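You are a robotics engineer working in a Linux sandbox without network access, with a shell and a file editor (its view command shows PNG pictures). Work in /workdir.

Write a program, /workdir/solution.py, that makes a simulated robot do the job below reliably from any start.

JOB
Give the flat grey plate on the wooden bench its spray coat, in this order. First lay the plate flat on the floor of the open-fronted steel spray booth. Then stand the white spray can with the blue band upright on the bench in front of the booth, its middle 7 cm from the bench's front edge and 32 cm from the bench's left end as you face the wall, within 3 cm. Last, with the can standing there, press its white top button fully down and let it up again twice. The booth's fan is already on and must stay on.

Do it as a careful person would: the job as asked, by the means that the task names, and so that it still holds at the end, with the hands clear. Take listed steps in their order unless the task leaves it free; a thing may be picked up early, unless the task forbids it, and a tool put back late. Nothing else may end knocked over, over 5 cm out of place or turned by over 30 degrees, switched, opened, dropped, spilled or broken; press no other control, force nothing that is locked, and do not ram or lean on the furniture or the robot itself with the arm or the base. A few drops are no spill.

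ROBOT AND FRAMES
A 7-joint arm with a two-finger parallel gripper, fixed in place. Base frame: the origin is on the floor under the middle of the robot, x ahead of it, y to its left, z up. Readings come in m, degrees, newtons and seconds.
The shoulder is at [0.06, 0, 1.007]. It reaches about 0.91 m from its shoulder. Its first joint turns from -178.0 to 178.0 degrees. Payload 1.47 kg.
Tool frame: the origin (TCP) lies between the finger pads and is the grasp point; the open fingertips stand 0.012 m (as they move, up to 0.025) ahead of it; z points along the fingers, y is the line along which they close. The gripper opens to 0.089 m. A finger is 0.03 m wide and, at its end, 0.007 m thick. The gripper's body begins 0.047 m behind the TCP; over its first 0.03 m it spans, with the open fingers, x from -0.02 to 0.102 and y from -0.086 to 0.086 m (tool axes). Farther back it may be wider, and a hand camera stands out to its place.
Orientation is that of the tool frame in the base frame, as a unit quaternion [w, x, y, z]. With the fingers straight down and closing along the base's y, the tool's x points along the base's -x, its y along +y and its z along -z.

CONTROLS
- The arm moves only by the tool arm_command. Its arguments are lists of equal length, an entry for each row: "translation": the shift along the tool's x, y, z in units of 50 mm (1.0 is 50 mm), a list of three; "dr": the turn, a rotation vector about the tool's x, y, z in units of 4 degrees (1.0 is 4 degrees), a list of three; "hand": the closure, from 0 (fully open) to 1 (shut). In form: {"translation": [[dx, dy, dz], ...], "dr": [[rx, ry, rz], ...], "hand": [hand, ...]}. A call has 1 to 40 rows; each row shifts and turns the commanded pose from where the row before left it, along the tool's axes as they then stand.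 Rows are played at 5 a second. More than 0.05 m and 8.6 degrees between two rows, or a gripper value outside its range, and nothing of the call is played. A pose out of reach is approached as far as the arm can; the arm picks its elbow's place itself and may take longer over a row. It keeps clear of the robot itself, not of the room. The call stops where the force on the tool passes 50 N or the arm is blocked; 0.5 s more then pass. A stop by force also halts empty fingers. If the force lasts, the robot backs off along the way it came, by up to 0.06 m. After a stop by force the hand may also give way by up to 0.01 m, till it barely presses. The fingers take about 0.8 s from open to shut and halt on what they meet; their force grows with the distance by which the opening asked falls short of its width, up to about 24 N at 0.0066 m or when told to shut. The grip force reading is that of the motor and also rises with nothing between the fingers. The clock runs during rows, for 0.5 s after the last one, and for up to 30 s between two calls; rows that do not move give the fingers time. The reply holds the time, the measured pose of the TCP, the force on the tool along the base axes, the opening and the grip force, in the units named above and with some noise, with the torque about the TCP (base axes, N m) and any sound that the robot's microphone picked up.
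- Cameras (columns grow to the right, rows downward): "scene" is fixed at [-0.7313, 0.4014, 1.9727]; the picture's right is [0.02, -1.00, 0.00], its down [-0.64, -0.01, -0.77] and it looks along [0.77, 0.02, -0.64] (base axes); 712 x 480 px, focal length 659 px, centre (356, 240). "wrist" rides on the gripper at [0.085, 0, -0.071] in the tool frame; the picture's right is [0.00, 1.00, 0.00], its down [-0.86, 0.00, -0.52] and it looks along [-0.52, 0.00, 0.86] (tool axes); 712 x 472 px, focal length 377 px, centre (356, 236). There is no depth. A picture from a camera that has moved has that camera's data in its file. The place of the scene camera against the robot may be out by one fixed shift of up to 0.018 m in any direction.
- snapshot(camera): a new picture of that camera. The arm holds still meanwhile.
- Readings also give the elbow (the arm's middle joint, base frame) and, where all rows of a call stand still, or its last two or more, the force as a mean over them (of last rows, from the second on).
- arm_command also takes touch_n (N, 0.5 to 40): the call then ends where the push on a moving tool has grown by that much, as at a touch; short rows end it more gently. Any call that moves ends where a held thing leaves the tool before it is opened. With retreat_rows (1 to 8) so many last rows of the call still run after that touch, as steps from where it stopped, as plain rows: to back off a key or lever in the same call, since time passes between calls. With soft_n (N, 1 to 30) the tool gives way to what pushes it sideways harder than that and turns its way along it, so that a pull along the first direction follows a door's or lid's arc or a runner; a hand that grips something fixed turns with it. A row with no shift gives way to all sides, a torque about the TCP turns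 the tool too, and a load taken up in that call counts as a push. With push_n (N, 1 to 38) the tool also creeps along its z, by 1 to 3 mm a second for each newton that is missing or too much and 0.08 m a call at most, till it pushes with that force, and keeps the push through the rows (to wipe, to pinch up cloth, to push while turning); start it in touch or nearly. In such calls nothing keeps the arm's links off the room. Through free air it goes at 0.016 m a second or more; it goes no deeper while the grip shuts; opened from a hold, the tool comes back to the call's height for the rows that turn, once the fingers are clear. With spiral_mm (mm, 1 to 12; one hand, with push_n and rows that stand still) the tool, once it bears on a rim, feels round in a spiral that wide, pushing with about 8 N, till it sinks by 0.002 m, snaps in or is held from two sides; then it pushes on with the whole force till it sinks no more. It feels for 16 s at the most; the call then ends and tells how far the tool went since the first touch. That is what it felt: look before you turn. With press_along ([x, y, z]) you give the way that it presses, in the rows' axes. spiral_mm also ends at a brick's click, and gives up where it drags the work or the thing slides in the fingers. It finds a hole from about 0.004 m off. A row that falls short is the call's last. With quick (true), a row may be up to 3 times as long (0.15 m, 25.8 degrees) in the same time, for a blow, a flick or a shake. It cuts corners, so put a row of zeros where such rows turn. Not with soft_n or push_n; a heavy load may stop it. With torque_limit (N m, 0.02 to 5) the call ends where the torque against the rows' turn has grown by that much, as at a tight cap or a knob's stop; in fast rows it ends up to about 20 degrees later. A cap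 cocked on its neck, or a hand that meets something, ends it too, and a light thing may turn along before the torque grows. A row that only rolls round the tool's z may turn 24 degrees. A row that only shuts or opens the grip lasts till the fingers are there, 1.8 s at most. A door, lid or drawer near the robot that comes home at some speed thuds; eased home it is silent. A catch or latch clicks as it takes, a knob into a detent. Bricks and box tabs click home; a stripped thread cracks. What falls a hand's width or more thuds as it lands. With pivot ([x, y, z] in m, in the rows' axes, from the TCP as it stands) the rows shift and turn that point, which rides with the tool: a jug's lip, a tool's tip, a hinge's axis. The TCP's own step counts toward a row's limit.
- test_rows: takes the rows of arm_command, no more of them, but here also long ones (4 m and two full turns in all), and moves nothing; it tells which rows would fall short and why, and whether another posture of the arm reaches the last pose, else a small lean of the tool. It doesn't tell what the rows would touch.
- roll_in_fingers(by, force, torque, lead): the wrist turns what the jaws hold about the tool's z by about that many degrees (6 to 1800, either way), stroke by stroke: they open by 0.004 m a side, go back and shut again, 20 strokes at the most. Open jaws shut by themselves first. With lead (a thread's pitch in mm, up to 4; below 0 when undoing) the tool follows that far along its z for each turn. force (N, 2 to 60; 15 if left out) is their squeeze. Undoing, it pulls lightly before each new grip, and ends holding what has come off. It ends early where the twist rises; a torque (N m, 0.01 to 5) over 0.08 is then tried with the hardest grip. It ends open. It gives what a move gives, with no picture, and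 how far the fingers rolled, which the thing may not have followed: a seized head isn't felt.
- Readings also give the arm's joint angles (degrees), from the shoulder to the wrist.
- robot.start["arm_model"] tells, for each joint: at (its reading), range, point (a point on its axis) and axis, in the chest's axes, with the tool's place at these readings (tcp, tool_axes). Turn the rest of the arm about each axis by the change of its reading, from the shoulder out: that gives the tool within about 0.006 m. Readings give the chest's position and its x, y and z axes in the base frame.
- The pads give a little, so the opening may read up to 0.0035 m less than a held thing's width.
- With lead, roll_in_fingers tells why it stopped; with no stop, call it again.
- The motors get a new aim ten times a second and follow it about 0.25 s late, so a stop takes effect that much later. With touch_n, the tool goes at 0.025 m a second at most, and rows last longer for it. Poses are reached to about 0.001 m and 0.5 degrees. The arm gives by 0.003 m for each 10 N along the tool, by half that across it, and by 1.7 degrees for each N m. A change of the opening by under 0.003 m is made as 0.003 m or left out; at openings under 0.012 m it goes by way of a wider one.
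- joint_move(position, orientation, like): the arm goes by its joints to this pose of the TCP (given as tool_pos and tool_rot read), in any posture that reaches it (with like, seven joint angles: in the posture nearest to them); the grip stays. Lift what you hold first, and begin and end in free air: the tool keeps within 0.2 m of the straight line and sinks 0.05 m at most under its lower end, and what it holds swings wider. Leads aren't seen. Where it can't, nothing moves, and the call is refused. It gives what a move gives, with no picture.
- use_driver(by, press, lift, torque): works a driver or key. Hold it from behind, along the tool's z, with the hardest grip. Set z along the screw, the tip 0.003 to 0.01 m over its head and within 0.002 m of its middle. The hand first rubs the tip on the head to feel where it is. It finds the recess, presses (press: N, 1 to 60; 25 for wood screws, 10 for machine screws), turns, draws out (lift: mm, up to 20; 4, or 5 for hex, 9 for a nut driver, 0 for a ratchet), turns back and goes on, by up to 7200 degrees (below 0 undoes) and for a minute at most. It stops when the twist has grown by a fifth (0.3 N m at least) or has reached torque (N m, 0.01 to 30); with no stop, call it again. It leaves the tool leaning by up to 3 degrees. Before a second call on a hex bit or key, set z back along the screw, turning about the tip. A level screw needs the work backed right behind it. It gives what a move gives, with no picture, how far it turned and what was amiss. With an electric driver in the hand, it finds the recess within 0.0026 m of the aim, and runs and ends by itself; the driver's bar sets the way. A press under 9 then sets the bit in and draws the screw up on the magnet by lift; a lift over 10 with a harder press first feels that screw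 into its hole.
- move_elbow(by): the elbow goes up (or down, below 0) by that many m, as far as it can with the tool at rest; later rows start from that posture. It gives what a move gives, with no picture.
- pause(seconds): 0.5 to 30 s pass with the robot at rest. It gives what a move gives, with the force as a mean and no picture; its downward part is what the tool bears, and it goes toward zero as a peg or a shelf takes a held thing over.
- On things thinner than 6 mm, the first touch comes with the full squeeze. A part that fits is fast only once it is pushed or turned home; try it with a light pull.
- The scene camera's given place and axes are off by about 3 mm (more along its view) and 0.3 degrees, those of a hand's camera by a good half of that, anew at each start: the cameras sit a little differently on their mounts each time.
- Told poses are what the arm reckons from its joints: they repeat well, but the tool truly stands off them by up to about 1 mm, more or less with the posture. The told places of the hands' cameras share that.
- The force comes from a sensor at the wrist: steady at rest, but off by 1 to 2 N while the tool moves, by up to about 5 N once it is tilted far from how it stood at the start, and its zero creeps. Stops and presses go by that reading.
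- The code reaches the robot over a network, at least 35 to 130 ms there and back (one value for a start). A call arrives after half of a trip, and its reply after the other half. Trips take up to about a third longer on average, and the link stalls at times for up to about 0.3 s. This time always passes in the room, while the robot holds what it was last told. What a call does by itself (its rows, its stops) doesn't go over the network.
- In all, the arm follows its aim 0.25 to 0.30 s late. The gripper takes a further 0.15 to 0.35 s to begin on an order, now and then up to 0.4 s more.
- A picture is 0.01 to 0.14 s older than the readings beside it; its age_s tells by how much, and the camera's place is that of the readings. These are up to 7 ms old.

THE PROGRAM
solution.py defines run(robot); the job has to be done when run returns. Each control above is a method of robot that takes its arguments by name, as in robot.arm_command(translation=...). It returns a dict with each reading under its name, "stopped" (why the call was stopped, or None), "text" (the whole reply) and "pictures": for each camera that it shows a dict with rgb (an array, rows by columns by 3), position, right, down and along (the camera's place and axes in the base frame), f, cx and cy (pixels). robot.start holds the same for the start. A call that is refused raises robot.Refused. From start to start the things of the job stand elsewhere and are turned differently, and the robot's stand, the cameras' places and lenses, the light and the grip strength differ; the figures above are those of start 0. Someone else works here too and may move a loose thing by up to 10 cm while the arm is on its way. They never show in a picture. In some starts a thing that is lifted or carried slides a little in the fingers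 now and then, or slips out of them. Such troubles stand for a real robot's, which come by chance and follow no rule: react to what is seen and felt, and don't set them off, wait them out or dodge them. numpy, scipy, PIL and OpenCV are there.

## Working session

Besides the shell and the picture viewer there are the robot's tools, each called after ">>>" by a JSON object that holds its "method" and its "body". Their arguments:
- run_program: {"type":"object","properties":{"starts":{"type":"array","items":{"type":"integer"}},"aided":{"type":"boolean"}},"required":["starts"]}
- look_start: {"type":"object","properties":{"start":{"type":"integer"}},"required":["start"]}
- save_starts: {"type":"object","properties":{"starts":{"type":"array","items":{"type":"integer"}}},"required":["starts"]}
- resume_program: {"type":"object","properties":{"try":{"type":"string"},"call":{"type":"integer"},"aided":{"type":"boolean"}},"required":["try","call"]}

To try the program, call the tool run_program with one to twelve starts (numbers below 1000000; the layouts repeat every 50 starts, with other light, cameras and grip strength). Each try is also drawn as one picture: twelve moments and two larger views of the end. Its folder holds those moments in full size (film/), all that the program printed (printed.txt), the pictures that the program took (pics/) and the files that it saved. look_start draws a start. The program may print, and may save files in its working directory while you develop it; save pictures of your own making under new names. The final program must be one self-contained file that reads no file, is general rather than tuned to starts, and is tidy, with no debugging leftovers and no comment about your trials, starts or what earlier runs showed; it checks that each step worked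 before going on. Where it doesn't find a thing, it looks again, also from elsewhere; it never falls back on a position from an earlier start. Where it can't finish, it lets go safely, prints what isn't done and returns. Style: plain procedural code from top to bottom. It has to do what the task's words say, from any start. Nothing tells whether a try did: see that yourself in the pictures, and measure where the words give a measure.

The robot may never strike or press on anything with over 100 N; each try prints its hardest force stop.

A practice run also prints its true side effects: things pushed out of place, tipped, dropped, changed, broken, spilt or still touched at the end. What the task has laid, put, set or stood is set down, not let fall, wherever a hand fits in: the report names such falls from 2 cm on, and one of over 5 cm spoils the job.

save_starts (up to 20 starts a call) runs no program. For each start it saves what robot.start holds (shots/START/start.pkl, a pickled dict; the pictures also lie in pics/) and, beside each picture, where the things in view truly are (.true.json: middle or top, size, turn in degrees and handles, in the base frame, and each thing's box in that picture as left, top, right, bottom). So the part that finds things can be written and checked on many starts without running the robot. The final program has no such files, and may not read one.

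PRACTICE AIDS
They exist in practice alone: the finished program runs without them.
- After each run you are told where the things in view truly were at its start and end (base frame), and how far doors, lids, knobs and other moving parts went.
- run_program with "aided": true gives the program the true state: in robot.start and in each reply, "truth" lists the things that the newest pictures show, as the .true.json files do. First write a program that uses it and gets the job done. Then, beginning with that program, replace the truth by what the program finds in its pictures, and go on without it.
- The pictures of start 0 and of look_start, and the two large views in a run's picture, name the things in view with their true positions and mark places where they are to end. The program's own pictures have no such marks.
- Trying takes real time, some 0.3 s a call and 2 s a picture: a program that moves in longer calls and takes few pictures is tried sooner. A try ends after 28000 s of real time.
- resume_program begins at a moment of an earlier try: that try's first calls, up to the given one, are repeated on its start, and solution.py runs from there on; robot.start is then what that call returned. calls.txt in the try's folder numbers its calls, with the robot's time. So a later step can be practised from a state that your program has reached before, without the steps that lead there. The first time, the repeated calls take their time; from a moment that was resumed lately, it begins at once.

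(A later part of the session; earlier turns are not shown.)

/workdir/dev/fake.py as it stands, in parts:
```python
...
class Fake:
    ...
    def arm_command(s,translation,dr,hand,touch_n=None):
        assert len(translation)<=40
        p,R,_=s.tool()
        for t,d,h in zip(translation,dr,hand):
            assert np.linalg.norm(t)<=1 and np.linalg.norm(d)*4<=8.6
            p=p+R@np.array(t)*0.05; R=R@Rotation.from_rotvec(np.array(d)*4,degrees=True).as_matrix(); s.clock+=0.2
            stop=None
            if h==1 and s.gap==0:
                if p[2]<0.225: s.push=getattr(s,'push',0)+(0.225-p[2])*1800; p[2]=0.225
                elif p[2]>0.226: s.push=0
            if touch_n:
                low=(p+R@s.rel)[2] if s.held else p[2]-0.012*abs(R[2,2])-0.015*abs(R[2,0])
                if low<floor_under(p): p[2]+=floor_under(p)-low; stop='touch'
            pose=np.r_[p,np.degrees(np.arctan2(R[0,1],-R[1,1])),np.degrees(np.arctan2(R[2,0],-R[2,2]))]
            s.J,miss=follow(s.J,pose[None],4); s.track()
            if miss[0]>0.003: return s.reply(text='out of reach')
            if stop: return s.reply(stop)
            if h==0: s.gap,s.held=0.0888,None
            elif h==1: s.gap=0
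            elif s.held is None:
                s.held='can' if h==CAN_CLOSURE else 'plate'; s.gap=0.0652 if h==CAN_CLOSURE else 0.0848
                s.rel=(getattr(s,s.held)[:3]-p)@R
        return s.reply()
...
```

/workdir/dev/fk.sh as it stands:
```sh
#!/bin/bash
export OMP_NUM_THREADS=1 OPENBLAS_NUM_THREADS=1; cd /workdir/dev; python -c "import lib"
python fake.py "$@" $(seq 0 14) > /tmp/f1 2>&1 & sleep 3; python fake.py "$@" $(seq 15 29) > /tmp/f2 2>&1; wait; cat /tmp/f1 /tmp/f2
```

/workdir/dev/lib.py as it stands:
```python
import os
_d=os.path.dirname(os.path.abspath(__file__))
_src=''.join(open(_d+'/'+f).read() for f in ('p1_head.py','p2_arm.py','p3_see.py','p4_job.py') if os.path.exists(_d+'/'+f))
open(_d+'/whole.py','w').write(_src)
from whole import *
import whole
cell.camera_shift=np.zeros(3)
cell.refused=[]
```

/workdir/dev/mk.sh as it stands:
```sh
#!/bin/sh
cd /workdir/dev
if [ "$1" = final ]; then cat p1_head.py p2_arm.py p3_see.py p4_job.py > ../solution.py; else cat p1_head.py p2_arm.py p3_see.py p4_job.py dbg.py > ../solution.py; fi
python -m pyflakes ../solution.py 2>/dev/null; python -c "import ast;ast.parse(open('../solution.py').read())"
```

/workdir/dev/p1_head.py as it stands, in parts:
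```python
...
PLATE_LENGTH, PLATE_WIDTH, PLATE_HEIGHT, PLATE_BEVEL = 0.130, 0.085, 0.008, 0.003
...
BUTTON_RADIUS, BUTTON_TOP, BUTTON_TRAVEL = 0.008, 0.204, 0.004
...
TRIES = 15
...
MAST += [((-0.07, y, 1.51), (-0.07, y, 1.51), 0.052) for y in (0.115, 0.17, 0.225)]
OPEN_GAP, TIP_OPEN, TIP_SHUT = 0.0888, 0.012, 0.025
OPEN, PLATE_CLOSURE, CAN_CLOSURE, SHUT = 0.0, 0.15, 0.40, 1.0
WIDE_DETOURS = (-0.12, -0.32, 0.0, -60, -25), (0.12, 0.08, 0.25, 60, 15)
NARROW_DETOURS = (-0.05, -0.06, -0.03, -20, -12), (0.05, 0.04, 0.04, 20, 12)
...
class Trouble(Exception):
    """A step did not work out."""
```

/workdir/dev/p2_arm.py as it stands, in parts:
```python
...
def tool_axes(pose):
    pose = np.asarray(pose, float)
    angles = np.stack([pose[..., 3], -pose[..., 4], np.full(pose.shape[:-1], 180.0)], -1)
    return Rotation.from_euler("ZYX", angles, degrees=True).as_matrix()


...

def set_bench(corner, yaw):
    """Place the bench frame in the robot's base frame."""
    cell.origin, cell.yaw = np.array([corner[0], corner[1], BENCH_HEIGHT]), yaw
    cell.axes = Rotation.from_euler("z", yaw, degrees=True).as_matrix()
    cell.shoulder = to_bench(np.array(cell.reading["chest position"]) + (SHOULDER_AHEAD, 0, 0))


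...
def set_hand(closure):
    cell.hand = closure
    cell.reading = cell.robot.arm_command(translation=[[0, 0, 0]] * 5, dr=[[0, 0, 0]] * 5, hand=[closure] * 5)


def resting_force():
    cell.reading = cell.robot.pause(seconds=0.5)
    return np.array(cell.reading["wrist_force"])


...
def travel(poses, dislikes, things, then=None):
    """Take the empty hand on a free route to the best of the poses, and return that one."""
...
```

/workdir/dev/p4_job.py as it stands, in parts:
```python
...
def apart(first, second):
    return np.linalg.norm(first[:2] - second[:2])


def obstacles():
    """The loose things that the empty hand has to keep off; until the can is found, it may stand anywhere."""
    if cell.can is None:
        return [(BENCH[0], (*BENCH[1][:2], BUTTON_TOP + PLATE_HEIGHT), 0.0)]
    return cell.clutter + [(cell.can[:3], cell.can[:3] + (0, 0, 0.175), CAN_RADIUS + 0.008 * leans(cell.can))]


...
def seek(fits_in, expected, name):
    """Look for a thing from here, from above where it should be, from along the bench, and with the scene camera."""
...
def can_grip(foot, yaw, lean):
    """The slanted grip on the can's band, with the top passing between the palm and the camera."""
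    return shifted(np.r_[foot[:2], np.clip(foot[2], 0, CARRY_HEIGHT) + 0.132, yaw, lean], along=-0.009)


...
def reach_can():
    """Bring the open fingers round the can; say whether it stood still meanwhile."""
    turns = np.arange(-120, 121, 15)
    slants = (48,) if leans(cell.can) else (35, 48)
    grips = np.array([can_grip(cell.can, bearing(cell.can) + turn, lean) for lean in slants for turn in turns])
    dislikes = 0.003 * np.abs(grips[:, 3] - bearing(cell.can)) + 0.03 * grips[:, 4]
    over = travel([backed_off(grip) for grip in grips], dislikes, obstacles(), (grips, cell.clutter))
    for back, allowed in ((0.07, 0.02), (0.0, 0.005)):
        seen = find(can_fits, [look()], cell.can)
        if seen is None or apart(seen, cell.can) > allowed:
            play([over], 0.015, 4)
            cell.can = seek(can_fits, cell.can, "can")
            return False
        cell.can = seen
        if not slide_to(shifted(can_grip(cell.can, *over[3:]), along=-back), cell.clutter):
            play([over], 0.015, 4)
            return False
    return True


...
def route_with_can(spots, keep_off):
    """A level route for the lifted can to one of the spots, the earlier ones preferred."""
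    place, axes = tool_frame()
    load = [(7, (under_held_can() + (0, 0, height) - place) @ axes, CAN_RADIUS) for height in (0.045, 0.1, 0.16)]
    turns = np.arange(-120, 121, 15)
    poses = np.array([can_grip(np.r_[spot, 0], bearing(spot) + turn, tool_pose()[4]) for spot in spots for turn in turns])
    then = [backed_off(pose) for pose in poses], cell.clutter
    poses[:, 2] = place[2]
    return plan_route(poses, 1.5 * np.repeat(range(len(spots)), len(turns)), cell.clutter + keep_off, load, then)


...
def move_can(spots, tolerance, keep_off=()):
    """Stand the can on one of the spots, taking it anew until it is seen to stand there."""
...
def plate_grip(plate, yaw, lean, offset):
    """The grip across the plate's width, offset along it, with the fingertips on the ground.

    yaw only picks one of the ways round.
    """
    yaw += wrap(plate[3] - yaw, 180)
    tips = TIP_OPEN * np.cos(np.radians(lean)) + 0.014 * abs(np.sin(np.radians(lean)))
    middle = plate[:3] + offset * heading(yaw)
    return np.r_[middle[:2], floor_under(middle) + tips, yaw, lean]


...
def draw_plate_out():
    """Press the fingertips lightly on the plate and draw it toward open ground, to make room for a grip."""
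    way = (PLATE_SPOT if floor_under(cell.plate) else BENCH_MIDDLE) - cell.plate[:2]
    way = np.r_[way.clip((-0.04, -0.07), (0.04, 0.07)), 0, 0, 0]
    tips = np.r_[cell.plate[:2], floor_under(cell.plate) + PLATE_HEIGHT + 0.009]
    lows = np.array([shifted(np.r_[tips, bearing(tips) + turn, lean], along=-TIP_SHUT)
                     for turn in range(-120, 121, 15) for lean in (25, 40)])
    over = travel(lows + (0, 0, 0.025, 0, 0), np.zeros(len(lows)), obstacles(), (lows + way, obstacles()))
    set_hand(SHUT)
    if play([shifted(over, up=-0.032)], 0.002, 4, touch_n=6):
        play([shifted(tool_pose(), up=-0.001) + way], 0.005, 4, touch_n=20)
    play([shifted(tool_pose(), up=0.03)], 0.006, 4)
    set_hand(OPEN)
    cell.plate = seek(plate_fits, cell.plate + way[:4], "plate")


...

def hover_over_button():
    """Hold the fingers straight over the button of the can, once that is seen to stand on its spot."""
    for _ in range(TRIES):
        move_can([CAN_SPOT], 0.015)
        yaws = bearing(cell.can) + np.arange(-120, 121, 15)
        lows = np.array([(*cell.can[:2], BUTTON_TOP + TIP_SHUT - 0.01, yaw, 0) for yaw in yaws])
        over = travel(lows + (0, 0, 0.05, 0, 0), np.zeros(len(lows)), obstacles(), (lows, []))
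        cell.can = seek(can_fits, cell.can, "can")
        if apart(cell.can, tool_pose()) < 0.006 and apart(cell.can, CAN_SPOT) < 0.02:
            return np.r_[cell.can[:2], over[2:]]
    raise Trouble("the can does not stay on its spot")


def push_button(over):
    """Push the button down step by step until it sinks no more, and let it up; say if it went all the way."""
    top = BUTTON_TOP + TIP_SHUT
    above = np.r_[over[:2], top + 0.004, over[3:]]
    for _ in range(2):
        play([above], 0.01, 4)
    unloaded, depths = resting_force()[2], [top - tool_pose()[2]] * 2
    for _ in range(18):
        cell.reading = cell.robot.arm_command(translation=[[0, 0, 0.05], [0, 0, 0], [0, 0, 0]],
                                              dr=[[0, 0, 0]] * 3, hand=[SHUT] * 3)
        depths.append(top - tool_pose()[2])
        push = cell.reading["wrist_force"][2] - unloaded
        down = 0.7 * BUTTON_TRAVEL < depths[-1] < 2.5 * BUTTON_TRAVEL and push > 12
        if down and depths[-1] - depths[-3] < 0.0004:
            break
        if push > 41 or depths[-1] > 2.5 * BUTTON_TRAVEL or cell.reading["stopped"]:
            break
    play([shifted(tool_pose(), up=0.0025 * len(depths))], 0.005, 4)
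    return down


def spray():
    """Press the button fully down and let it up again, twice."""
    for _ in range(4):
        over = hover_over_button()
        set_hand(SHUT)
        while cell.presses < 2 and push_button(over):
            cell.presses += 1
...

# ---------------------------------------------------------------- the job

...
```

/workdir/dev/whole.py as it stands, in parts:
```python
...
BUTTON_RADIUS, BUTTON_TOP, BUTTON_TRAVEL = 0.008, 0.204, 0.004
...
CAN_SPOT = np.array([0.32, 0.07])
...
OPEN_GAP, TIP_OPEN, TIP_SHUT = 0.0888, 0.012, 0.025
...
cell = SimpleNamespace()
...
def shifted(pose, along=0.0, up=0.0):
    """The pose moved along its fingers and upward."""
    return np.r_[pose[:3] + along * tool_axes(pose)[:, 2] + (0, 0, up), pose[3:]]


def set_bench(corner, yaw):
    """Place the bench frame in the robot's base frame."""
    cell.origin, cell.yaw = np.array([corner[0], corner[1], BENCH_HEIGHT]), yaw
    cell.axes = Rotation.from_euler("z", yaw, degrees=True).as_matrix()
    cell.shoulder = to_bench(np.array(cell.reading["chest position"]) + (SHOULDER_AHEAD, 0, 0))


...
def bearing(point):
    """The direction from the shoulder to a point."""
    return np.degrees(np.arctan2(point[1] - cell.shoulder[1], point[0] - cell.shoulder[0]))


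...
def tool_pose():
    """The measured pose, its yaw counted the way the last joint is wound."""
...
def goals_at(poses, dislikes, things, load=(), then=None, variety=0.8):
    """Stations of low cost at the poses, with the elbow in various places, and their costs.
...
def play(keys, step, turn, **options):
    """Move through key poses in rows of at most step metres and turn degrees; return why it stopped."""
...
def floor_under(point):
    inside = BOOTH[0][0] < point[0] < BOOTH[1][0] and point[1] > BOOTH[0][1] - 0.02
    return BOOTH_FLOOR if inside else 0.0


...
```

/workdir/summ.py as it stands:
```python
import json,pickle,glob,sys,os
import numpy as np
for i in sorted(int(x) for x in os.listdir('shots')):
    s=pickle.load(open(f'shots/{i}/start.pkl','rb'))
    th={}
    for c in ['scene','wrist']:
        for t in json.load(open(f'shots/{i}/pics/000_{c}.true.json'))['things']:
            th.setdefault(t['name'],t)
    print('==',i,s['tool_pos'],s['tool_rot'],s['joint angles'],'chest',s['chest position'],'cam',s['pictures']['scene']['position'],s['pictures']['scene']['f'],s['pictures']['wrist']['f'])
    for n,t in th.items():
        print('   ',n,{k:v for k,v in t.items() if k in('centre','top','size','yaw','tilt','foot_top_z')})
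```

>>> {"method": "run_program", "body": {"starts": [15,8], "aided": true}}

```text
start 15: the program ran to its end; ended at 344 s after 281 calls; force stops 0; side effects: none; picture: runs/016_start15/film.png
truly, at the start (base frame, m): primed frame badge middle [0.622, -0.072, 0.904], turned 121.0 degrees; spray booth floor top [0.382, 0.523, 0.904], turned -45.0 degrees; blue spray paint can middle [0.582, -0.05, 1.0], turned -149.0 degrees; paint bench top top [0.576, 0.251, 0.9], turned 45.0 degrees; spray can button middle [0.582, -0.05, 1.104], slid to -0.0 (shut 0.0, open 0.004); spray booth fan switch middle [0.303, 0.331, 1.34], turned to 90.0 degrees (shut 0.0, open 90.0)
truly, at the end (base frame, m): primed frame badge middle [0.386, 0.514, 0.908], turned 72.0 degrees; spray booth floor top [0.382, 0.523, 0.904], turned -45.0 degrees; blue spray paint can middle [0.177, 0.32, 0.992], turned -42.0 degrees; paint bench top top [0.576, 0.251, 0.9], turned 45.0 degrees; spray can button middle [0.177, 0.32, 1.096], slid to -0.0 (shut 0.0, open 0.004); spray booth fan switch middle [0.303, 0.331, 1.34], turned to 90.0 degrees (shut 0.0, open 90.0); drying cabinet door middle [0.775, -0.056, 1.133], turned to 0.0 degrees (shut 0.0, open 110.0)
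truly, parts that move: spray can button slides from 0 (shut) to 4 (open) mm: -0 at the start, -0 to 4 on the way, -0 at the end; spray booth fan switch turns from 0 (shut) to 90 (open) degrees: 90 at the start, 90 to 90 on the way, 90 at the end; drying cabinet door turns from 0 (shut) to 110 (open) degrees: 0 at the start, 0 to 0 on the way, 0 at the end; drying cabinet start key slides from 0 (shut) to 4 (open) mm: -0 at the start, -0 to -0 on the way, -0 at the end
Done: the plate lies in the booth, the can stands on its spot, and its button was pressed twice.

start 8: the program ran to its end; ended at 327 s after 273 calls; force stops 0; side effects: none; picture: runs/016_start8/film.png
truly, at the start (base frame, m): primed frame badge middle [0.445, -0.497, 0.904], turned 60.0 degrees; spray booth floor top [0.69, 0.25, 0.904], turned -90.0 degrees; blue spray paint can middle [0.445, -0.451, 1.0], turned 150.0 degrees; paint bench top top [0.635, -0.08, 0.9], turned 0.0 degrees; spray can button middle [0.445, -0.451, 1.104], slid to -0.0 (shut 0.0, open 0.004); spray booth fan switch middle [0.499, 0.17, 1.34], turned to 90.0 degrees (shut 0.0, open 90.0)
truly, at the end (base frame, m): primed frame badge middle [0.686, 0.241, 0.908], turned 96.0 degrees; spray booth floor top [0.69, 0.25, 0.904], turned -90.0 degrees; blue spray paint can middle [0.401, 0.251, 0.992], turned 131.0 degrees; paint bench top top [0.635, -0.08, 0.9], turned 0.0 degrees; spray booth fan switch middle [0.499, 0.17, 1.34], turned to 90.0 degrees (shut 0.0, open 90.0); drying cabinet door middle [0.559, -0.437, 1.133], turned to 0.0 degrees (shut 0.0, open 110.0)
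truly, parts that move: spray can button slides from 0 (shut) to 4 (open) mm: -0 at the start, -0 to 4 on the way, -0 at the end; spray booth fan switch turns from 0 (shut) to 90 (open) degrees: 90 at the start, 90 to 90 on the way, 90 at the end; drying cabinet door turns from 0 (shut) to 110 (open) degrees: 0 at the start, 0 to 0 on the way, 0 at the end; drying cabinet start key slides from 0 (shut) to 4 (open) mm: -0 at the start, -0 to -0 on the way, -0 at the end
Done: the plate lies in the booth, the can stands on its spot, and its button was pressed twice.
```

```bash
cd /workdir/dev; ./mk.sh; python summ.py 016 | cut -c1-250; for s in 15 8; do grep "draw_plate_out\|reach_plate>look\|reach_plate (" ../runs/016_start$s/log.txt | grep -v "hop>" | cut -c1-235; echo; done
```

```text
016_start8 Done t327.4 pics 34 ref 0 flip 0 carryF 0 liftF 0 lifts 3 canF 0 plF 1 btn 2/0 noroute 5 seeksurv 2 reach 0 minc 0.024 | [1.07  0.116] [1.244 0.122] -> [0.329 0.355 0.008] [0.32  0.07  0.092]
016_start15 Done t343.7 pics 36 ref 0 flip 0 carryF 1 liftF 0 lifts 5 canF 0 plF 0 btn 2/0 noroute 0 seeksurv 1 reach 0 minc 0.017 | [0.914 0.107] [1.11 0.12] -> [0.33  0.356 0.008] [0.32  0.071 0.092]
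#128 arm_c arrange>lay_plate>draw_plate_out>set_hand t151.6 [ 0.9099  0.0923  0.0612 82.3828 40.2289] J[ -4   4 -12 122  54  41 -93] F[0.4, -0.1, 0.4] M[0.0, 0.07, 0.04] g0.0/22.9 c0.081   
#129 arm_c arrange>lay_plate>draw_plate_out>play t155.9 [ 0.9102  0.0923  0.0361 83.0271 40.0678] J[ -5   7 -12 122  58  40 -98] F[0.4, 0.1, 0.3] M[-0.02, 0.04, 0.01] g0.0/22.3 c0.056 STOP stopped in row 18: the force on the tool chang
#130 arm_c arrange>lay_plate>draw_plate_out>play t159.1 [ 0.9109  0.1488  0.0362 82.8752 40.1475] J[ -1  12  -9 117  58  36 -93] F[-0.5, -1.5, 3.8] M[-0.01, 0.04, 0.01] g0.0/21.4 c0.027   
#131 arm_c arrange>lay_plate>draw_plate_out>play t161.2 [ 0.9099  0.1488  0.0643 83.0271 40.0678] J[ -1   9 -10 116  54  39 -88] F[0.2, 0.0, -0.1] M[0.01, 0.0, 0.01] g0.0/23.0 c0.027   
#132 arm_c arrange>lay_plate>draw_plate_out>set_hand t163.8 [ 0.9098  0.1488  0.0642 83.0271 40.0678] J[ -1   9 -10 116  54  39 -88] F[0.3, 0.1, 0.0] M[0.0, 0.02, 0.01] g0.0888/0.1 c0.027   
#133 PIC 21 wrist arrange>lay_plate>draw_plate_out>seek>look | prime [0.911 0.149 0.004] yaw -33 tilt 0 | blue  [0.09  0.086 0.092] yaw -3 tilt 0 btn -0.0 | box o [1.11  0.12  0.052] yaw -20 tilt 0
#142 PIC 22 wrist lay_plate>lay_plate>reach_plate>look | prime [0.911 0.149 0.004] yaw -33 tilt 0 | blue  [0.09  0.086 0.092] yaw -3 tilt 0 btn -0.0 | box o [1.11  0.12  0.052] yaw -20 tilt 0
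#144 PIC 23 wrist lay_plate>lay_plate>reach_plate>look | prime [0.911 0.149 0.004] yaw -33 tilt 0 | blue  [0.09  0.086 0.092] yaw -3 tilt 0 btn -0.0 | box o [1.11  0.12  0.052] yaw -20 tilt 0
   reach_plate (1.6s) -> (20, -0.035)

#100 arm_c arrange>lay_plate>draw_plate_out>set_hand t110.7 [ 1.0654  0.0988  0.0614 82.6688 39.8547] J[-58  15  -3 108  51  42 -88] F[-0.4, 0.6, -0.8] M[-0.08, -0.13, -0.04] g0.0/17.8 c0.041   
#101 arm_c arrange>lay_plate>draw_plate_out>play t114.6 [ 1.0662  0.0991  0.0361 82.7742 40.1112] J[-58  17  -2 109  54  40 -92] F[-0.8, 1.0, 0.1] M[-0.09, -0.12, -0.06] g0.0/17.6 c0.040 STOP stopped in row 17: the force on the tool ch
#102 arm_c arrange>lay_plate>draw_plate_out>play t117.6 [ 1.0658  0.1492  0.036  82.7899 40.3028] J[-55  21  -1 103  53  38 -87] F[-2.0, 0.7, 2.3] M[-0.08, -0.1, -0.05] g0.0/16.1 c0.028   
#103 arm_c arrange>lay_plate>draw_plate_out>play t119.6 [ 1.0655  0.1496  0.0652 82.742  40.079 ] J[-54  19  -2 102  50  40 -83] F[-0.5, 0.7, -0.9] M[-0.09, -0.15, -0.05] g0.0/17.8 c0.025   
#104 arm_c arrange>lay_plate>draw_plate_out>set_hand t122.2 [ 1.0655  0.1496  0.065  82.742  40.079 ] J[-54  19  -2 102  50  40 -83] F[-0.4, 0.6, -0.9] M[-0.09, -0.14, -0.05] g0.0888/0.1 c0.025   
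#105 PIC 17 wrist arrange>lay_plate>draw_plate_out>seek>look | prime [1.069 0.151 0.004] yaw -44 tilt 0 | blue  [0.09  0.084 0.092] yaw 58 tilt 0 btn -0.0 | box o [1.244 0.122 0.052] yaw -20 tilt 0
#107 arm_c lay_plate>reach_plate>draw_plate_out>set_hand t132.2 [ 1.0654  0.1348  0.062  85.3181 40.0331] J[-56  19  -2 103  50  43 -87] F[-0.4, 0.5, -0.8] M[-0.07, -0.13, -0.03] g0.0/17.8 c0.036   
#108 arm_c lay_plate>reach_plate>draw_plate_out>play t136.2 [ 1.0657  0.1358  0.0361 85.4723 40.1621] J[-59  21   1 104  52  40 -90] F[-0.5, 0.8, 0.1] M[-0.09, -0.1, -0.05] g0.0/17.6 c0.037 STOP stopped in row 17: the force on the tool
#109 arm_c lay_plate>reach_plate>draw_plate_out>play t139.9 [ 1.0256  0.0751  0.0363 85.4257 40.0346] J[-61  10   0 119  55  40 -97] F[0.8, 0.0, 1.8] M[-0.08, -0.15, -0.04] g0.0/15.8 c0.055   
#110 arm_c lay_plate>reach_plate>draw_plate_out>play t141.9 [ 1.0265  0.0746  0.0648 85.3965 40.0241] J[-61   7   0 117  52  43 -92] F[-0.4, 0.7, -1.0] M[-0.09, -0.14, -0.04] g0.0/17.5 c0.085   
#111 arm_c lay_plate>reach_plate>draw_plate_out>set_hand t144.5 [ 1.0264  0.0747  0.0647 85.3965 40.0241] J[-61   7   0 117  52  43 -92] F[-0.4, 0.6, -1.0] M[-0.09, -0.14, -0.05] g0.0888/0.1 c0.085   
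#112 PIC 18 wrist reach_plate>draw_plate_out>seek>look | prime [1.045 0.107 0.004] yaw -50 tilt 0 | blue  [0.09  0.084 0.092] yaw 58 tilt 0 btn -0.0 | box o [1.244 0.122 0.052] yaw -20 tilt 0
   reach_plate (6.6s) -> None
#118 PIC 19 wrist lay_plate>lay_plate>reach_plate>look | prime [1.045 0.107 0.004] yaw -50 tilt 0 | blue  [0.09  0.084 0.092] yaw 58 tilt 0 btn -0.0 | box o [1.244 0.122 0.052] yaw -20 tilt 0
#120 PIC 20 wrist lay_plate>lay_plate>reach_plate>look | prime [1.045 0.107 0.004] yaw -50 tilt 0 | blue  [0.09  0.084 0.092] yaw 58 tilt 0 btn -0.0 | box o [1.244 0.122 0.052] yaw -20 tilt 0
   reach_plate (1.7s) -> (0, -0.018)
```

```bash
cd /workdir/dev; python - <<'E'
s=open('p4_job.py').read()
s=s.replace('''        play([shifted(tool_pose(), up=-0.001) + way], 0.005, 4, touch_n=20)
''','''        pressed = shifted(tool_pose(), up=-0.002)
        play([pressed, pressed + way], 0.005, 4, touch_n=20)
''')
open('p4_job.py','w').write(s)
f=open('fake.py').read()
f=f.replace('''            if h==1 and s.gap==0:
''','''            if h==1 and s.gap==0 and abs(R[2,2])<0.95:
                low=p[2]-0.025*abs(R[2,2])-0.009-floor_under(s.plate)-0.008
                if touch_n==6 and low<0: p[2]-=low; stop='touch'
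                if touch_n==20: s.plate[:2]+=(R@np.array(t)*0.05)[:2]
            elif h==1 and s.gap==0:
''').replace("            if touch_n:\n","            if touch_n and h!=1:\n")
open('fake.py','w').write(f)
E
./mk.sh; for p in 1 2 3; do SYN=1 ./fk.sh -p $p | grep "FAIL\|draw_pla\|Trace\|Error" | cut -c1-420; done
```

```text
0 FAIL Stopped because the hand found no free way. Not done: stand the can on cpu 3 clock 16 calls 15 minc (0.032, 'get_bearings>survey>tr>travel>hop') minz 0.000 elbow 0.22 room 10 j2 -49  [0.318 0.286 0.008] [  0.342   0.246   0.    121.333] yaw -45 sh [ 0.55 -0.3 ] box [1.12 0.12]
21 OK cpu 12 clock 209 calls 207 minc (0.023, 'spray>hover_over_button>tr>travel>hop') minz 0.015 elbow 0.19 room 18 j2 -55 reach_can(77,48) ->170@0.1 draw_plat(89,40) reach_pla(181,-10) ->226@0.3 reach_can(170,35) ->164@0.3 hover_ove(164,0) [0.898 0.162 0.008] [  0.944   0.163   0.    180.6  ] yaw -45 sh [ 0.5  -0.26] box [1.16 0.12]
25 FAIL Stopped because the hand found no free way. Not done: press the button cpu 33 clock 182 calls 178 minc (0.02, 'take_stock>survey>tr>travel>hop') minz 0.015 elbow 0.08 room 10 j2 -85 reach_can(82,35) ->81@0.9 reach_pla(36,20) ->71@0.3 reach_can(66,35) ->156@0.3 [0.619 0.107 0.008] [ 0.582  0.08   0.    36.269] yaw 0 sh [ 0.46 -0.28] box [1.19 0.12]
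18 FAIL Stopped because the hand found no free way. Not done: stand the can on cpu 3 clock 16 calls 15 minc (0.033, 'get_bearings>survey>tr>travel>hop') minz 0.000 elbow 0.21 room 27 j2 -56  [0.413 0.267 0.008] [ 0.371  0.248  0.    24.777] yaw -45 sh [ 0.7  -0.29] box [1.04 0.12]
29 OK cpu 13 clock 210 calls 209 minc (0.023, '<module>>one>run>arrange>lay_plate') minz 0.014 elbow 0.21 room 14 j2 -55 reach_can(82,48) ->165@0.1 draw_plat(84,40) reach_pla(184,-10) ->234@0.3 reach_can(165,35) ->169@0.3 hover_ove(169,0) [0.959 0.147 0.008] [0.913 0.144 0.    3.62 ] yaw -45 sh [ 0.43 -0.25] box [1.14 0.08]
18 FAIL Stopped because the hand found no free way. Not done: lay the plate in cpu 3 clock 14 calls 13 minc (0.03, 'get_bearings>survey>tr>travel>hop') minz 0.000 elbow 0.22 room 30 j2 -53  [0.985 0.241 0.008] [  0.94    0.252   0.    346.115] yaw -45 sh [ 0.58 -0.26] box [1.05 0.12]
```

```bash
cd /workdir/dev; export OMP_NUM_THREADS=1 OPENBLAS_NUM_THREADS=1; python - <<'E'
import fake,numpy as np
from lib import *
rows=[]
for i in range(30):
    F=fake.Fake(i); rows.append((round(cell.yaw),*cell.shoulder[:2].round(3),i,F.plate[[0,1,3]].round(2),F.can[:2].round(2),np.int32(F.J[0])))
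for r in sorted(rows,key=lambda r:r[:4]): print(*r)
E
SYN=1 python fake.py -p 2 25 | cut -c1-400;  SYN=1 python fake.py -p 1 25 | cut -c1-400
```

```text
-135 0.328 -0.287 20 [  0.74   0.04 168.  ] [0.69 0.03] [-37 -24   0  87   0 117 141]
-135 0.527 -0.237 9 [  0.83   0.07 -25.  ] [0.88 0.07] [-91 -40  32  86  25 127 130]
-135 0.528 -0.287 10 [  0.73   0.16 170.  ] [0.69 0.15] [-65 -16   0  73   0 123 115]
-90 0.37 -0.27 12 [ 0.82  0.05 23.  ] [0.85 0.08] [  78  -36  -29   87  -20  123 -137]
-90 0.52 -0.32 26 [ 0.66  0.15 84.  ] [0.64 0.19] [  87  -39  -34   75  -29  134 -142]
-90 0.57 -0.27 8 [  1.07   0.11 150.  ] [1.02 0.11] [ 110  -28  -37   66  -24  134 -120]
-90 0.57 -0.27 23 [  0.51   0.09 208.  ] [0.49 0.06] [  64  -13    0   67    0  126 -115]
-90 0.57 -0.22 6 [  0.7    0.12 109.  ] [0.67 0.15] [-40 -14  10  78   2 115 151]
-45 0.361 -0.238 4 [   0.81    0.05 -114.  ] [0.82 0.01] [  40   -9    1   66    0  122 -137]
-45 0.412 -0.287 28 [ 0.66  0.16 72.  ] [0.65 0.2 ] [  58  -26  -13   87   -6  117 -137]
-45 0.462 -0.238 15 [  0.91   0.11 166.  ] [0.87 0.1 ] [  45  -15    0   80    0  115 -134]
-45 0.462 -0.237 11 [  0.84   0.12 -45.  ] [0.88 0.11] [  43  -18    0   82    0  115 -137]
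-45 0.462 -0.237 24 [  0.84   0.1  -56.  ] [0.88 0.08] [  76  -33  -27   87  -17  121 -136]
-45 0.462 -0.237 29 [   0.76    0.17 -117.  ] [0.76 0.13] [  93  -29  -36   66  -24  135 -137]
-45 0.463 -0.237 21 [0.66 0.23 4.  ] [0.7  0.25] [  63  -34  -27   87  -17  122 -149]
-45 0.512 -0.288 7 [  1.     0.11 113.  ] [0.96 0.14] [-41 -28  16  88   8 118 157]
-45 0.562 -0.338 17 [   0.63    0.06 -120.  ] [0.63 0.01] [  61  -17  -18   80   -6  116 -139]
-45 0.562 -0.288 27 [  0.8    0.17 -95.  ] [0.82 0.13] [ 79 -18   0  82   0 115 -99]
-45 0.563 -0.238 3 [  0.85   0.16 -95.  ] [0.87 0.12] [  57  -18    0   77    0  121 -122]
-45 0.563 -0.238 13 [   0.77    0.16 -121.  ] [0.77 0.11] [ 77 -11   4  66   1 124 -97]
-45 0.563 -0.237 19 [ 0.49  0.11 -8.  ] [0.53 0.13] [ 90 -14  -1  74   0 119 -90]
-45 0.612 -0.338 5 [  0.72   0.11 144.  ] [0.67 0.11] [  79  -19    0   83    0  116 -100]
-45 0.612 -0.238 1 [  0.87   0.16 -99.  ] [0.88 0.12] [  77  -19    0   83    0  116 -102]
-45 0.613 -0.288 0 [  0.54   0.06 133.  ] [0.49 0.07] [ 83 -18   0  82   0 115 -96]
-45 0.613 -0.288 14 [ 0.62  0.11 87.  ] [0.6  0.15] [  65   -9   -2   73    0  115 -117]
-45 0.613 -0.288 16 [   0.76    0.08 -112.  ] [0.76 0.04] [-100  -37   47   74   34  127  143]
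-45 0.613 -0.288 18 [  0.57   0.08 -17.  ] [0.61 0.09] [  57  -19   17   82    6  116 -103]
-45 0.613 -0.288 22 [  0.69   0.23 169.  ] [0.65 0.22] [  54  -22    0   86    0  116 -125]
0 0.28 -0.28 2 [   0.66    0.12 -130.  ] [0.65 0.07] [  52  -17  -11   81   -3  115 -139]
0 0.38 -0.28 25 [  1.01   0.05 173.  ] [0.97 0.04] [  79  -36  -29   86  -20  123 -137]
25 OK cpu 7 clock 200 calls 204 minc (0.022, 'run>arrange>park_can>move_can>leave_can') minz 0.015 elbow 0.15 room 14 j2 -68 reach_can(144,35) ->86@0.7 reach_pla(43,0) ->72@0.3 reach_can(86,35) ->131@0.3 hover_ove(161,0) [0.235 0.044 0.008] [  0.269   0.075   0.    222.901] yaw 0 sh [ 0.29 -0.31] box [1.04 0.12]
25 FAIL Stopped because the hand found no free way. Not done: press the button cpu 29 clock 183 calls 179 minc (0.023, 'move_can>reach_can>tr>travel>hop') minz 0.015 elbow 0.08 room 11 j2 -84 reach_can(82,35) ->81@0.9 reach_pla(36,10) ->116@0.3 reach_can(66,35) ->156@0.3 [0.619 0.107 0.008] [ 0.582  0.08   0.    36.269] yaw 0 sh [ 0.46 -0.28] box [1.19 0.12]
```

```bash
cd /workdir/dev; export OMP_NUM_THREADS=1 OPENBLAS_NUM_THREADS=1; cat > t_stand.py <<'E'
import fake,numpy as np,whole
from lib import *
F=fake.Fake(25); cell.reading=F.start; cell.refused=[]; cell.clutter=[]; cell.can=np.r_[CAN_SPOT,0,0,0]
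for yaw,vs in ((0,(-0.23,-0.28,-0.33)),(-45,(-0.237,-0.287,-0.337)),(-90,(-0.22,-0.27,-0.32)),(-135,(-0.237,-0.287,-0.337)),(180,(-0.28,))):
  for v in vs:
    out=[]
    for u in np.arange(0.23,0.69,0.05):
        A=Rotation.from_euler('z',yaw,degrees=True).as_matrix(); set_bench(np.array([0.06,0,0])-A@np.r_[u,v,0],yaw)
        c=[]
        for lean in (0,15):
            yaws = bearing(cell.can) + np.arange(-120, 121, 15)
            lows = np.array([(*cell.can[:2], BUTTON_TOP + TIP_SHUT - 0.01, y, lean) for y in yaws])
            g,k=goals_at(lows + (0, 0, 0.05, 0, 0), np.zeros(len(lows)), obstacles(),(), (lows, []))
            c.append(min(k,default=np.inf))
        out.append(f'{u:.2f}:{c[0]:.1f}/{c[1]:.1f}')
    print(yaw,v,' '.join(out),flush=True)
E
python t_stand.py
```

```text
0 -0.23 0.23:1.3/0.0 0.28:1.3/0.0 0.33:1.3/0.2 0.38:3.2/0.1 0.43:inf/1.0 0.48:12.3/8.9 0.53:inf/10.2 0.58:1.3/0.6 0.63:7.5/3.3 0.68:1.3/0.4
0 -0.28 0.23:1.3/0.0 0.28:1.3/0.0 0.33:1.3/0.2 0.38:4.4/0.1 0.43:inf/0.5 0.48:inf/5.4 0.53:1.4/1.4 0.58:1.3/5.5 0.63:inf/1.0 0.68:4.6/0.4
0 -0.33 0.23:1.3/0.0 0.28:1.3/0.0 0.33:1.3/0.1 0.38:1.3/0.2 0.43:6.4/0.3 0.48:3.8/1.7 0.53:inf/8.1 0.58:6.0/6.2 0.63:7.2/inf 0.68:2.2/8.1
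-45 -0.237 0.23:1.3/0.0 0.28:1.3/0.0 0.33:1.3/0.0 0.38:1.3/0.0 0.43:1.3/0.0 0.48:1.3/0.0 0.53:1.3/0.0 0.58:1.3/0.0 0.63:1.3/0.1 0.68:1.3/0.2
-45 -0.287 0.23:1.3/0.0 0.28:1.3/0.0 0.33:1.3/0.0 0.38:1.3/0.0 0.43:1.3/0.0 0.48:1.3/0.0 0.53:1.3/0.0 0.58:1.3/0.0 0.63:1.3/0.0 0.68:1.3/0.1
-45 -0.337 0.23:1.3/0.0 0.28:1.3/0.0 0.33:1.3/0.0 0.38:1.3/0.0 0.43:1.3/0.0 0.48:1.3/0.0 0.53:1.3/0.0 0.58:1.3/0.0 0.63:1.3/0.0 0.68:1.3/0.1
-90 -0.22 0.23:1.3/0.0 0.28:1.3/0.0 0.33:1.3/0.0 0.38:1.3/0.0 0.43:1.3/0.0 0.48:1.3/0.0 0.53:1.3/0.0 0.58:1.3/0.0 0.63:1.3/0.1 0.68:1.3/0.3
-90 -0.27 0.23:1.3/0.0 0.28:1.3/0.0 0.33:1.3/0.0 0.38:1.3/0.0 0.43:1.3/0.0 0.48:1.3/0.0 0.53:1.3/0.0 0.58:1.3/0.0 0.63:1.3/0.0 0.68:1.3/0.1
-90 -0.32 0.23:1.3/0.0 0.28:1.3/0.0 0.33:1.3/0.0 0.38:1.3/0.0 0.43:1.3/0.0 0.48:1.3/0.0 0.53:1.3/0.0 0.58:1.3/0.0 0.63:1.3/0.0 0.68:1.3/0.1
-135 -0.237 0.23:1.3/0.0 0.28:1.3/0.0 0.33:1.3/0.0 0.38:1.3/0.0 0.43:1.3/0.0 0.48:1.3/0.0 0.53:1.3/0.0 0.58:1.3/0.0 0.63:1.3/0.1 0.68:1.3/0.2
-135 -0.287 0.23:1.3/0.0 0.28:1.3/0.0 0.33:1.3/0.0 0.38:1.3/0.0 0.43:1.3/0.0 0.48:1.3/0.0 0.53:1.3/0.0 0.58:1.3/0.0 0.63:1.3/0.0 0.68:1.3/0.1
-135 -0.337 0.23:1.3/0.0 0.28:1.3/0.0 0.33:1.3/0.0 0.38:1.3/0.0 0.43:1.3/0.0 0.48:1.3/0.0 0.53:1.3/0.0 0.58:1.3/0.0 0.63:1.3/0.0 0.68:1.3/0.1
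180 -0.28 0.23:1.3/0.0 0.28:1.3/0.0 0.33:1.3/0.0 0.38:1.3/0.0 0.43:1.3/0.0 0.48:1.3/0.0 0.53:1.3/0.0 0.58:1.3/0.0 0.63:1.3/0.0 0.68:1.3/0.1
```

```bash
cd /workdir/dev; python - <<'E'
s=open('p4_job.py').read()
a=s.index('def hover_over_button():'); b=s.index('# ---------------------------------------------------------------- the job')
s=s[:a]+'''def hover_over_button():
    """Hold the fingers over the button of the can, once that is seen on its spot; return the pose that touches it.

    The fingers point straight down unless only a slight lean leaves the arm room.
    """
    for _ in range(TRIES):
        move_can([CAN_SPOT], 0.015)
        lows = np.array([touching((*cell.can[:2], BUTTON_TOP - 0.01), bearing(cell.can) + turn, lean)
                         for turn in TURNS for lean in (0, 15)])
        over = travel(lows + (0, 0, 0.05, 0, 0), 0.4 * lows[:, 4], obstacles(), (lows, []))
        cell.can = seek(can_fits, cell.can, "can")
        touch = touching((*cell.can[:2], BUTTON_TOP), *over[3:])
        if apart(touch, tool_pose()) < 0.006 and apart(cell.can, CAN_SPOT) < 0.02:
            return touch
    raise Trouble("the can does not stay on its spot")


def push_button(touch):
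    """Push the button down step by step until it sinks no more, and let it up; say if it went all the way."""
    for _ in range(2):
        play([shifted(touch, up=0.004)], 0.01, 4)
    unloaded, depths = resting_force()[2], [touch[2] - tool_pose()[2]] * 2
    step, still = (-0.05 * tool_axes(touch)[2]).tolist(), [0, 0, 0]
    for _ in range(18):
        cell.reading = cell.robot.arm_command(translation=[step, still, still], dr=[still] * 3, hand=[SHUT] * 3)
        depths.append(touch[2] - tool_pose()[2])
        push = cell.reading["wrist_force"][2] - unloaded
        down = 0.7 * BUTTON_TRAVEL < depths[-1] < 2.5 * BUTTON_TRAVEL and push > 12
        if down and depths[-1] - depths[-3] < 0.0004:
            break
        if push > 41 or depths[-1] > 2.5 * BUTTON_TRAVEL or cell.reading["stopped"]:
            break
    play([shifted(tool_pose(), up=0.0025 * len(depths))], 0.005, 4)
    return down


def spray():
    """Press the button fully down and let it up again, twice."""
    for _ in range(4):
        touch = hover_over_button()
        set_hand(SHUT)
        while cell.presses < 2 and push_button(touch):
            cell.presses += 1
        play([shifted(touch, up=0.04)], 0.01, 4)
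        set_hand(OPEN)
        cell.can = seek(can_fits, cell.can, "can")
        if cell.presses == 2:
            return
    raise Trouble("the button does not go fully down")


'''+s[b:]
s=s.replace('''    tips = np.r_[cell.plate[:2], floor_under(cell.plate) + PLATE_HEIGHT + 0.009]
    lows = np.array([shifted(np.r_[tips, bearing(tips) + turn, lean], along=-TIP_SHUT)
                     for turn in range(-120, 121, 15) for lean in (25, 40)])
''','''    top = np.r_[cell.plate[:2], floor_under(cell.plate) + PLATE_HEIGHT]
    lows = np.array([touching(top, bearing(top) + turn, lean) for turn in TURNS for lean in (25, 40)])
''')
s=s.replace('''    turns = np.arange(-120, 121, 15)
    slants =''','''    slants =''').replace('for lean in slants for turn in turns]','for lean in slants for turn in TURNS]')
s=s.replace('''    turns = np.arange(-120, 121, 15)
    poses = np.array([can_grip(np.r_[spot, 0], bearing(spot) + turn, tool_pose()[4]) for spot in spots for turn in turns])''','''    lean = tool_pose()[4]
    poses = np.array([can_grip(np.r_[spot, 0], bearing(spot) + turn, lean) for spot in spots for turn in TURNS])''').replace('len(turns))','len(TURNS))')
s=s.replace('+ 0.014 * abs(np.sin','+ TIP_HALF_WIDTH * abs(np.sin')
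open('p4_job.py','w').write(s)
a=open('p2_arm.py').read()
a=a.replace('''def set_bench(corner, yaw):''','''def touching(point, yaw, lean):
    """The pose in which the shut fingertips, or their lower edge if they lean, rest on a point."""
    contact = tool_axes((0, 0, 0, yaw, lean)) @ (-TIP_HALF_WIDTH * np.sign(lean), 0, TIP_SHUT)
    return np.r_[point - contact, yaw, lean]


def set_bench(corner, yaw):''')
open('p2_arm.py','w').write(a)
h=open('p1_head.py').read()
h=h.replace('OPEN_GAP, TIP_OPEN, TIP_SHUT = 0.0888, 0.012, 0.025\n','OPEN_GAP, TIP_OPEN, TIP_SHUT, TIP_HALF_WIDTH = 0.0888, 0.012, 0.025, 0.014\n')
h=h.replace('WIDE_DETOURS =','TURNS = range(-120, 121, 15)\nWIDE_DETOURS =')
open('p1_head.py','w').write(h)
E
grep -n "turns" p4_job.py; ./mk.sh; sed -i 's/for turn in TURNS for lean in (0, 15)/for turn in TURNS for lean in (15,)/' ../solution.py; grep -c "lean in (15,)" ../solution.py; grep -n "push_button\|hover_over_button>seek" ../runs/013_start24/log.txt | cut -c1-200; grep "spray>hover_over_button>travel\|hover_over_button>travel" ../runs/013_start24/log.txt | head -2 | cut -c1-100
```

```text
1
256:#197 PIC 26 wrist spray>hover_over_button>seek>look | prime [0.333 0.357 0.008] yaw 28 tilt 0 | blue  [0.32  0.07  0.092] yaw -53 tilt 0 btn -0.0
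259:#199 arm_c spray>push_button>play t223.5 [  0.3198   0.0707   0.2329 159.8297   0.    ] J[ 65 -25   3 113   1  91 -46] F[-0.2, 0.1, 0.0] M[-0.02, -0.03, 0.0] g0.0/18.3 c0.027   
260:#200 arm_c spray>push_button>play t224.5 [  0.3191   0.0697   0.233  159.8297   0.    ] J[ 65 -25   3 113   1  91 -46] F[-0.2, 0.1, 0.1] M[-0.03, -0.02, -0.01] g0.0/18.5 c0.028   
261:#201 pause spray>push_button>resting_force t225.5 [  0.3192   0.0697   0.233  159.8297   0.    ] J[ 65 -25   3 113   1  91 -46] F[-0.2, 0.1, 0.1] M[-0.02, -0.03, 0.0] g0.0/19.2 c0.027   
262:#202 arm_c spray>push_button t226.7 [  0.3193   0.0695   0.231  159.8297   0.    ] J[ 65 -25   3 114   1  91 -46] F[-0.2, 0.2, -0.1] M[-0.04, -0.04, 0.0] g0.0/18.5 c0.028   
263:#203 arm_c spray>push_button t227.9 [  0.3195   0.0695   0.2283 159.8297   0.    ] J[ 65 -25   3 114   1  90 -46] F[-0.3, 0.2, 0.4] M[-0.03, -0.05, 0.0] g0.0/17.4 c0.027   
264:#204 arm_c spray>push_button t229.1 [  0.3194   0.0694   0.228  159.8297   0.0618] J[ 65 -25   3 114   1  90 -46] F[-0.6, -0.9, 4.8] M[-0.06, -0.02, 0.01] g0.0/16.9 c0.028   
265:#205 arm_c spray>push_button t230.3 [  0.3193   0.0696   0.2273 159.8295   0.2201] J[ 65 -25   3 115   1  90 -46] F[-0.6, -1.5, 6.6] M[-0.06, -0.01, -0.01] g0.0/17.2 c0.028   
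266:#206 arm_c spray>push_button t231.5 [  0.3191   0.0701   0.2265 159.8292   0.1854] J[ 65 -25   3 115   1  89 -46] F[-0.7, -1.7, 8.9] M[-0.09, 0.0, 0.0] g0.0/16.9 c0.028   
267:#207 arm_c spray>push_button t232.7 [  0.3195   0.0697   0.2253 159.8289   0.2472] J[ 65 -25   3 115   1  89 -46] F[-1.5, -1.4, 11.0] M[-0.13, 0.03, -0.01] g0.0/17.3 c0.028   ['heard: click']
268:#208 arm_c spray>push_button t233.9 [  0.3196   0.0695   0.224  159.8282   0.4055] J[ 65 -26   3 116   1  89 -46] F[-1.9, -2.0, 13.6] M[-0.09, 0.01, -0.01] g0.0/16.9 c0.028   
269:#209 arm_c spray>push_button t235.1 [  0.3194   0.0697   0.2239 159.8896   0.3702] J[ 65 -26   3 116   1  89 -46] F[-1.4, -2.8, 17.4] M[-0.16, 0.01, 0.0] g0.0/17.0 c0.029   
270:#210 arm_c spray>push_button t236.2 [  0.319    0.07     0.2239 159.8881   0.4936] J[ 65 -26   3 116   1  89 -46] F[-1.4, -3.4, 20.8] M[-0.16, 0.0, -0.01] g0.0/17.1 c0.029   
271:#211 arm_c spray>push_button>play t238.2 [  0.3194   0.0698   0.2379 159.8302   0.0772] J[ 64 -24   3 112   2  92 -46] F[-0.1, 0.0, -0.3] M[-0.01, -0.02, -0.01] g0.0/18.5 c0.026   
272:   push_button (0.0s) -> True
273:#212 arm_c spray>push_button>play t239.2 [  0.3202   0.071    0.2335 159.8298  -0.0965] J[ 64 -24   3 113   1  91 -46] F[-0.1, 0.2, 0.1] M[-0.03, -0.02, -0.01] g0.0/18.7 c0.026   
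274:#213 arm_c spray>push_button>play t240.2 [  0.3195   0.07     0.2327 159.8298  -0.0965] J[ 64 -25   3 113   1  91 -46] F[0.1, 0.1, -0.1] M[-0.02, 0.01, 0.0] g0.0/19.0 c0.027   
275:#214 pause spray>push_button>resting_force t241.3 [  0.3195   0.07     0.2327 159.8298  -0.0965] J[ 64 -25   3 113   1  91 -46] F[0.0, 0.1, 0.1] M[-0.03, 0.0, 0.0] g0.0/19.0 c0.027   
276:#215 arm_c spray>push_button t242.5 [  0.3195   0.0701   0.2306 159.8298  -0.0965] J[ 64 -25   3 114   1  91 -46] F[0.0, 0.1, 0.0] M[-0.02, 0.0, 0.0] g0.0/18.9 c0.026   
277:#216 arm_c spray>push_button t243.7 [  0.3198   0.07     0.2282 159.8298  -0.0965] J[ 64 -25   3 114   1  90 -46] F[-0.1, 0.3, 1.0] M[-0.02, -0.01, 0.01] g0.0/17.2 c0.027   
278:#217 arm_c spray>push_button t244.9 [  0.3198   0.07     0.228  159.8298  -0.0347] J[ 64 -25   3 114   1  90 -46] F[-0.5, -0.9, 5.0] M[-0.05, 0.01, 0.0] g0.0/17.0 c0.027   
279:#218 arm_c spray>push_button t246.1 [  0.3195   0.07     0.227  159.8297   0.0618] J[ 64 -25   3 115   1  90 -46] F[-0.6, -1.3, 7.2] M[-0.08, 0.0, 0.01] g0.0/16.9 c0.027   
280:#219 arm_c spray>push_button t247.2 [  0.3193   0.0702   0.2262 159.8912   0.0886] J[ 64 -25   4 115   1  89 -46] F[0.3, -1.7, 9.3] M[-0.09, -0.03, 0.02] g0.0/16.4 c0.028   ['heard: click']
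281:#220 arm_c spray>push_button t248.4 [  0.3197   0.0705   0.2252 159.891    0.1851] J[ 64 -25   3 115   1  89 -46] F[-0.5, -2.0, 11.5] M[-0.1, 0.02, 0.0] g0.0/16.7 c0.027   
282:#221 arm_c spray>push_button t249.6 [  0.3195   0.0702   0.2241 159.8289   0.2472] J[ 64 -25   3 115   1  89 -46] F[-1.0, -2.1, 13.8] M[-0.14, 0.02, 0.0] g0.0/17.0 c0.027   
283:#222 arm_c spray>push_button t250.8 [  0.3195   0.07     0.224  159.8899   0.2737] J[ 64 -26   4 116   1  89 -46] F[-0.1, -3.2, 17.6] M[-0.13, -0.03, 0.01] g0.0/16.4 c0.029   
284:#223 arm_c spray>push_button t252.0 [  0.3195   0.0704   0.224  159.8278   0.3708] J[ 64 -26   4 116   1  89 -46] F[-1.3, -3.4, 21.3] M[-0.15, 0.02, -0.02] g0.0/16.5 c0.029   
285:#224 arm_c spray>push_button>play t254.0 [  0.3199   0.0699   0.2379 159.8296  -0.0194] J[ 64 -24   3 112   2  92 -46] F[-0.2, 0.3, 0.0] M[-0.05, -0.04, 0.0] g0.0/19.4 c0.025   
286:   push_button (0.0s) -> True
#194 joint spray>hover_over_button>travel>hop>move_joints t217.2 [  0.342    0.0594   0.262  160.108
#195 joint spray>hover_over_button>travel>hop>move_joints t218.1 [  0.3311   0.0649   0.2658 159.934
```

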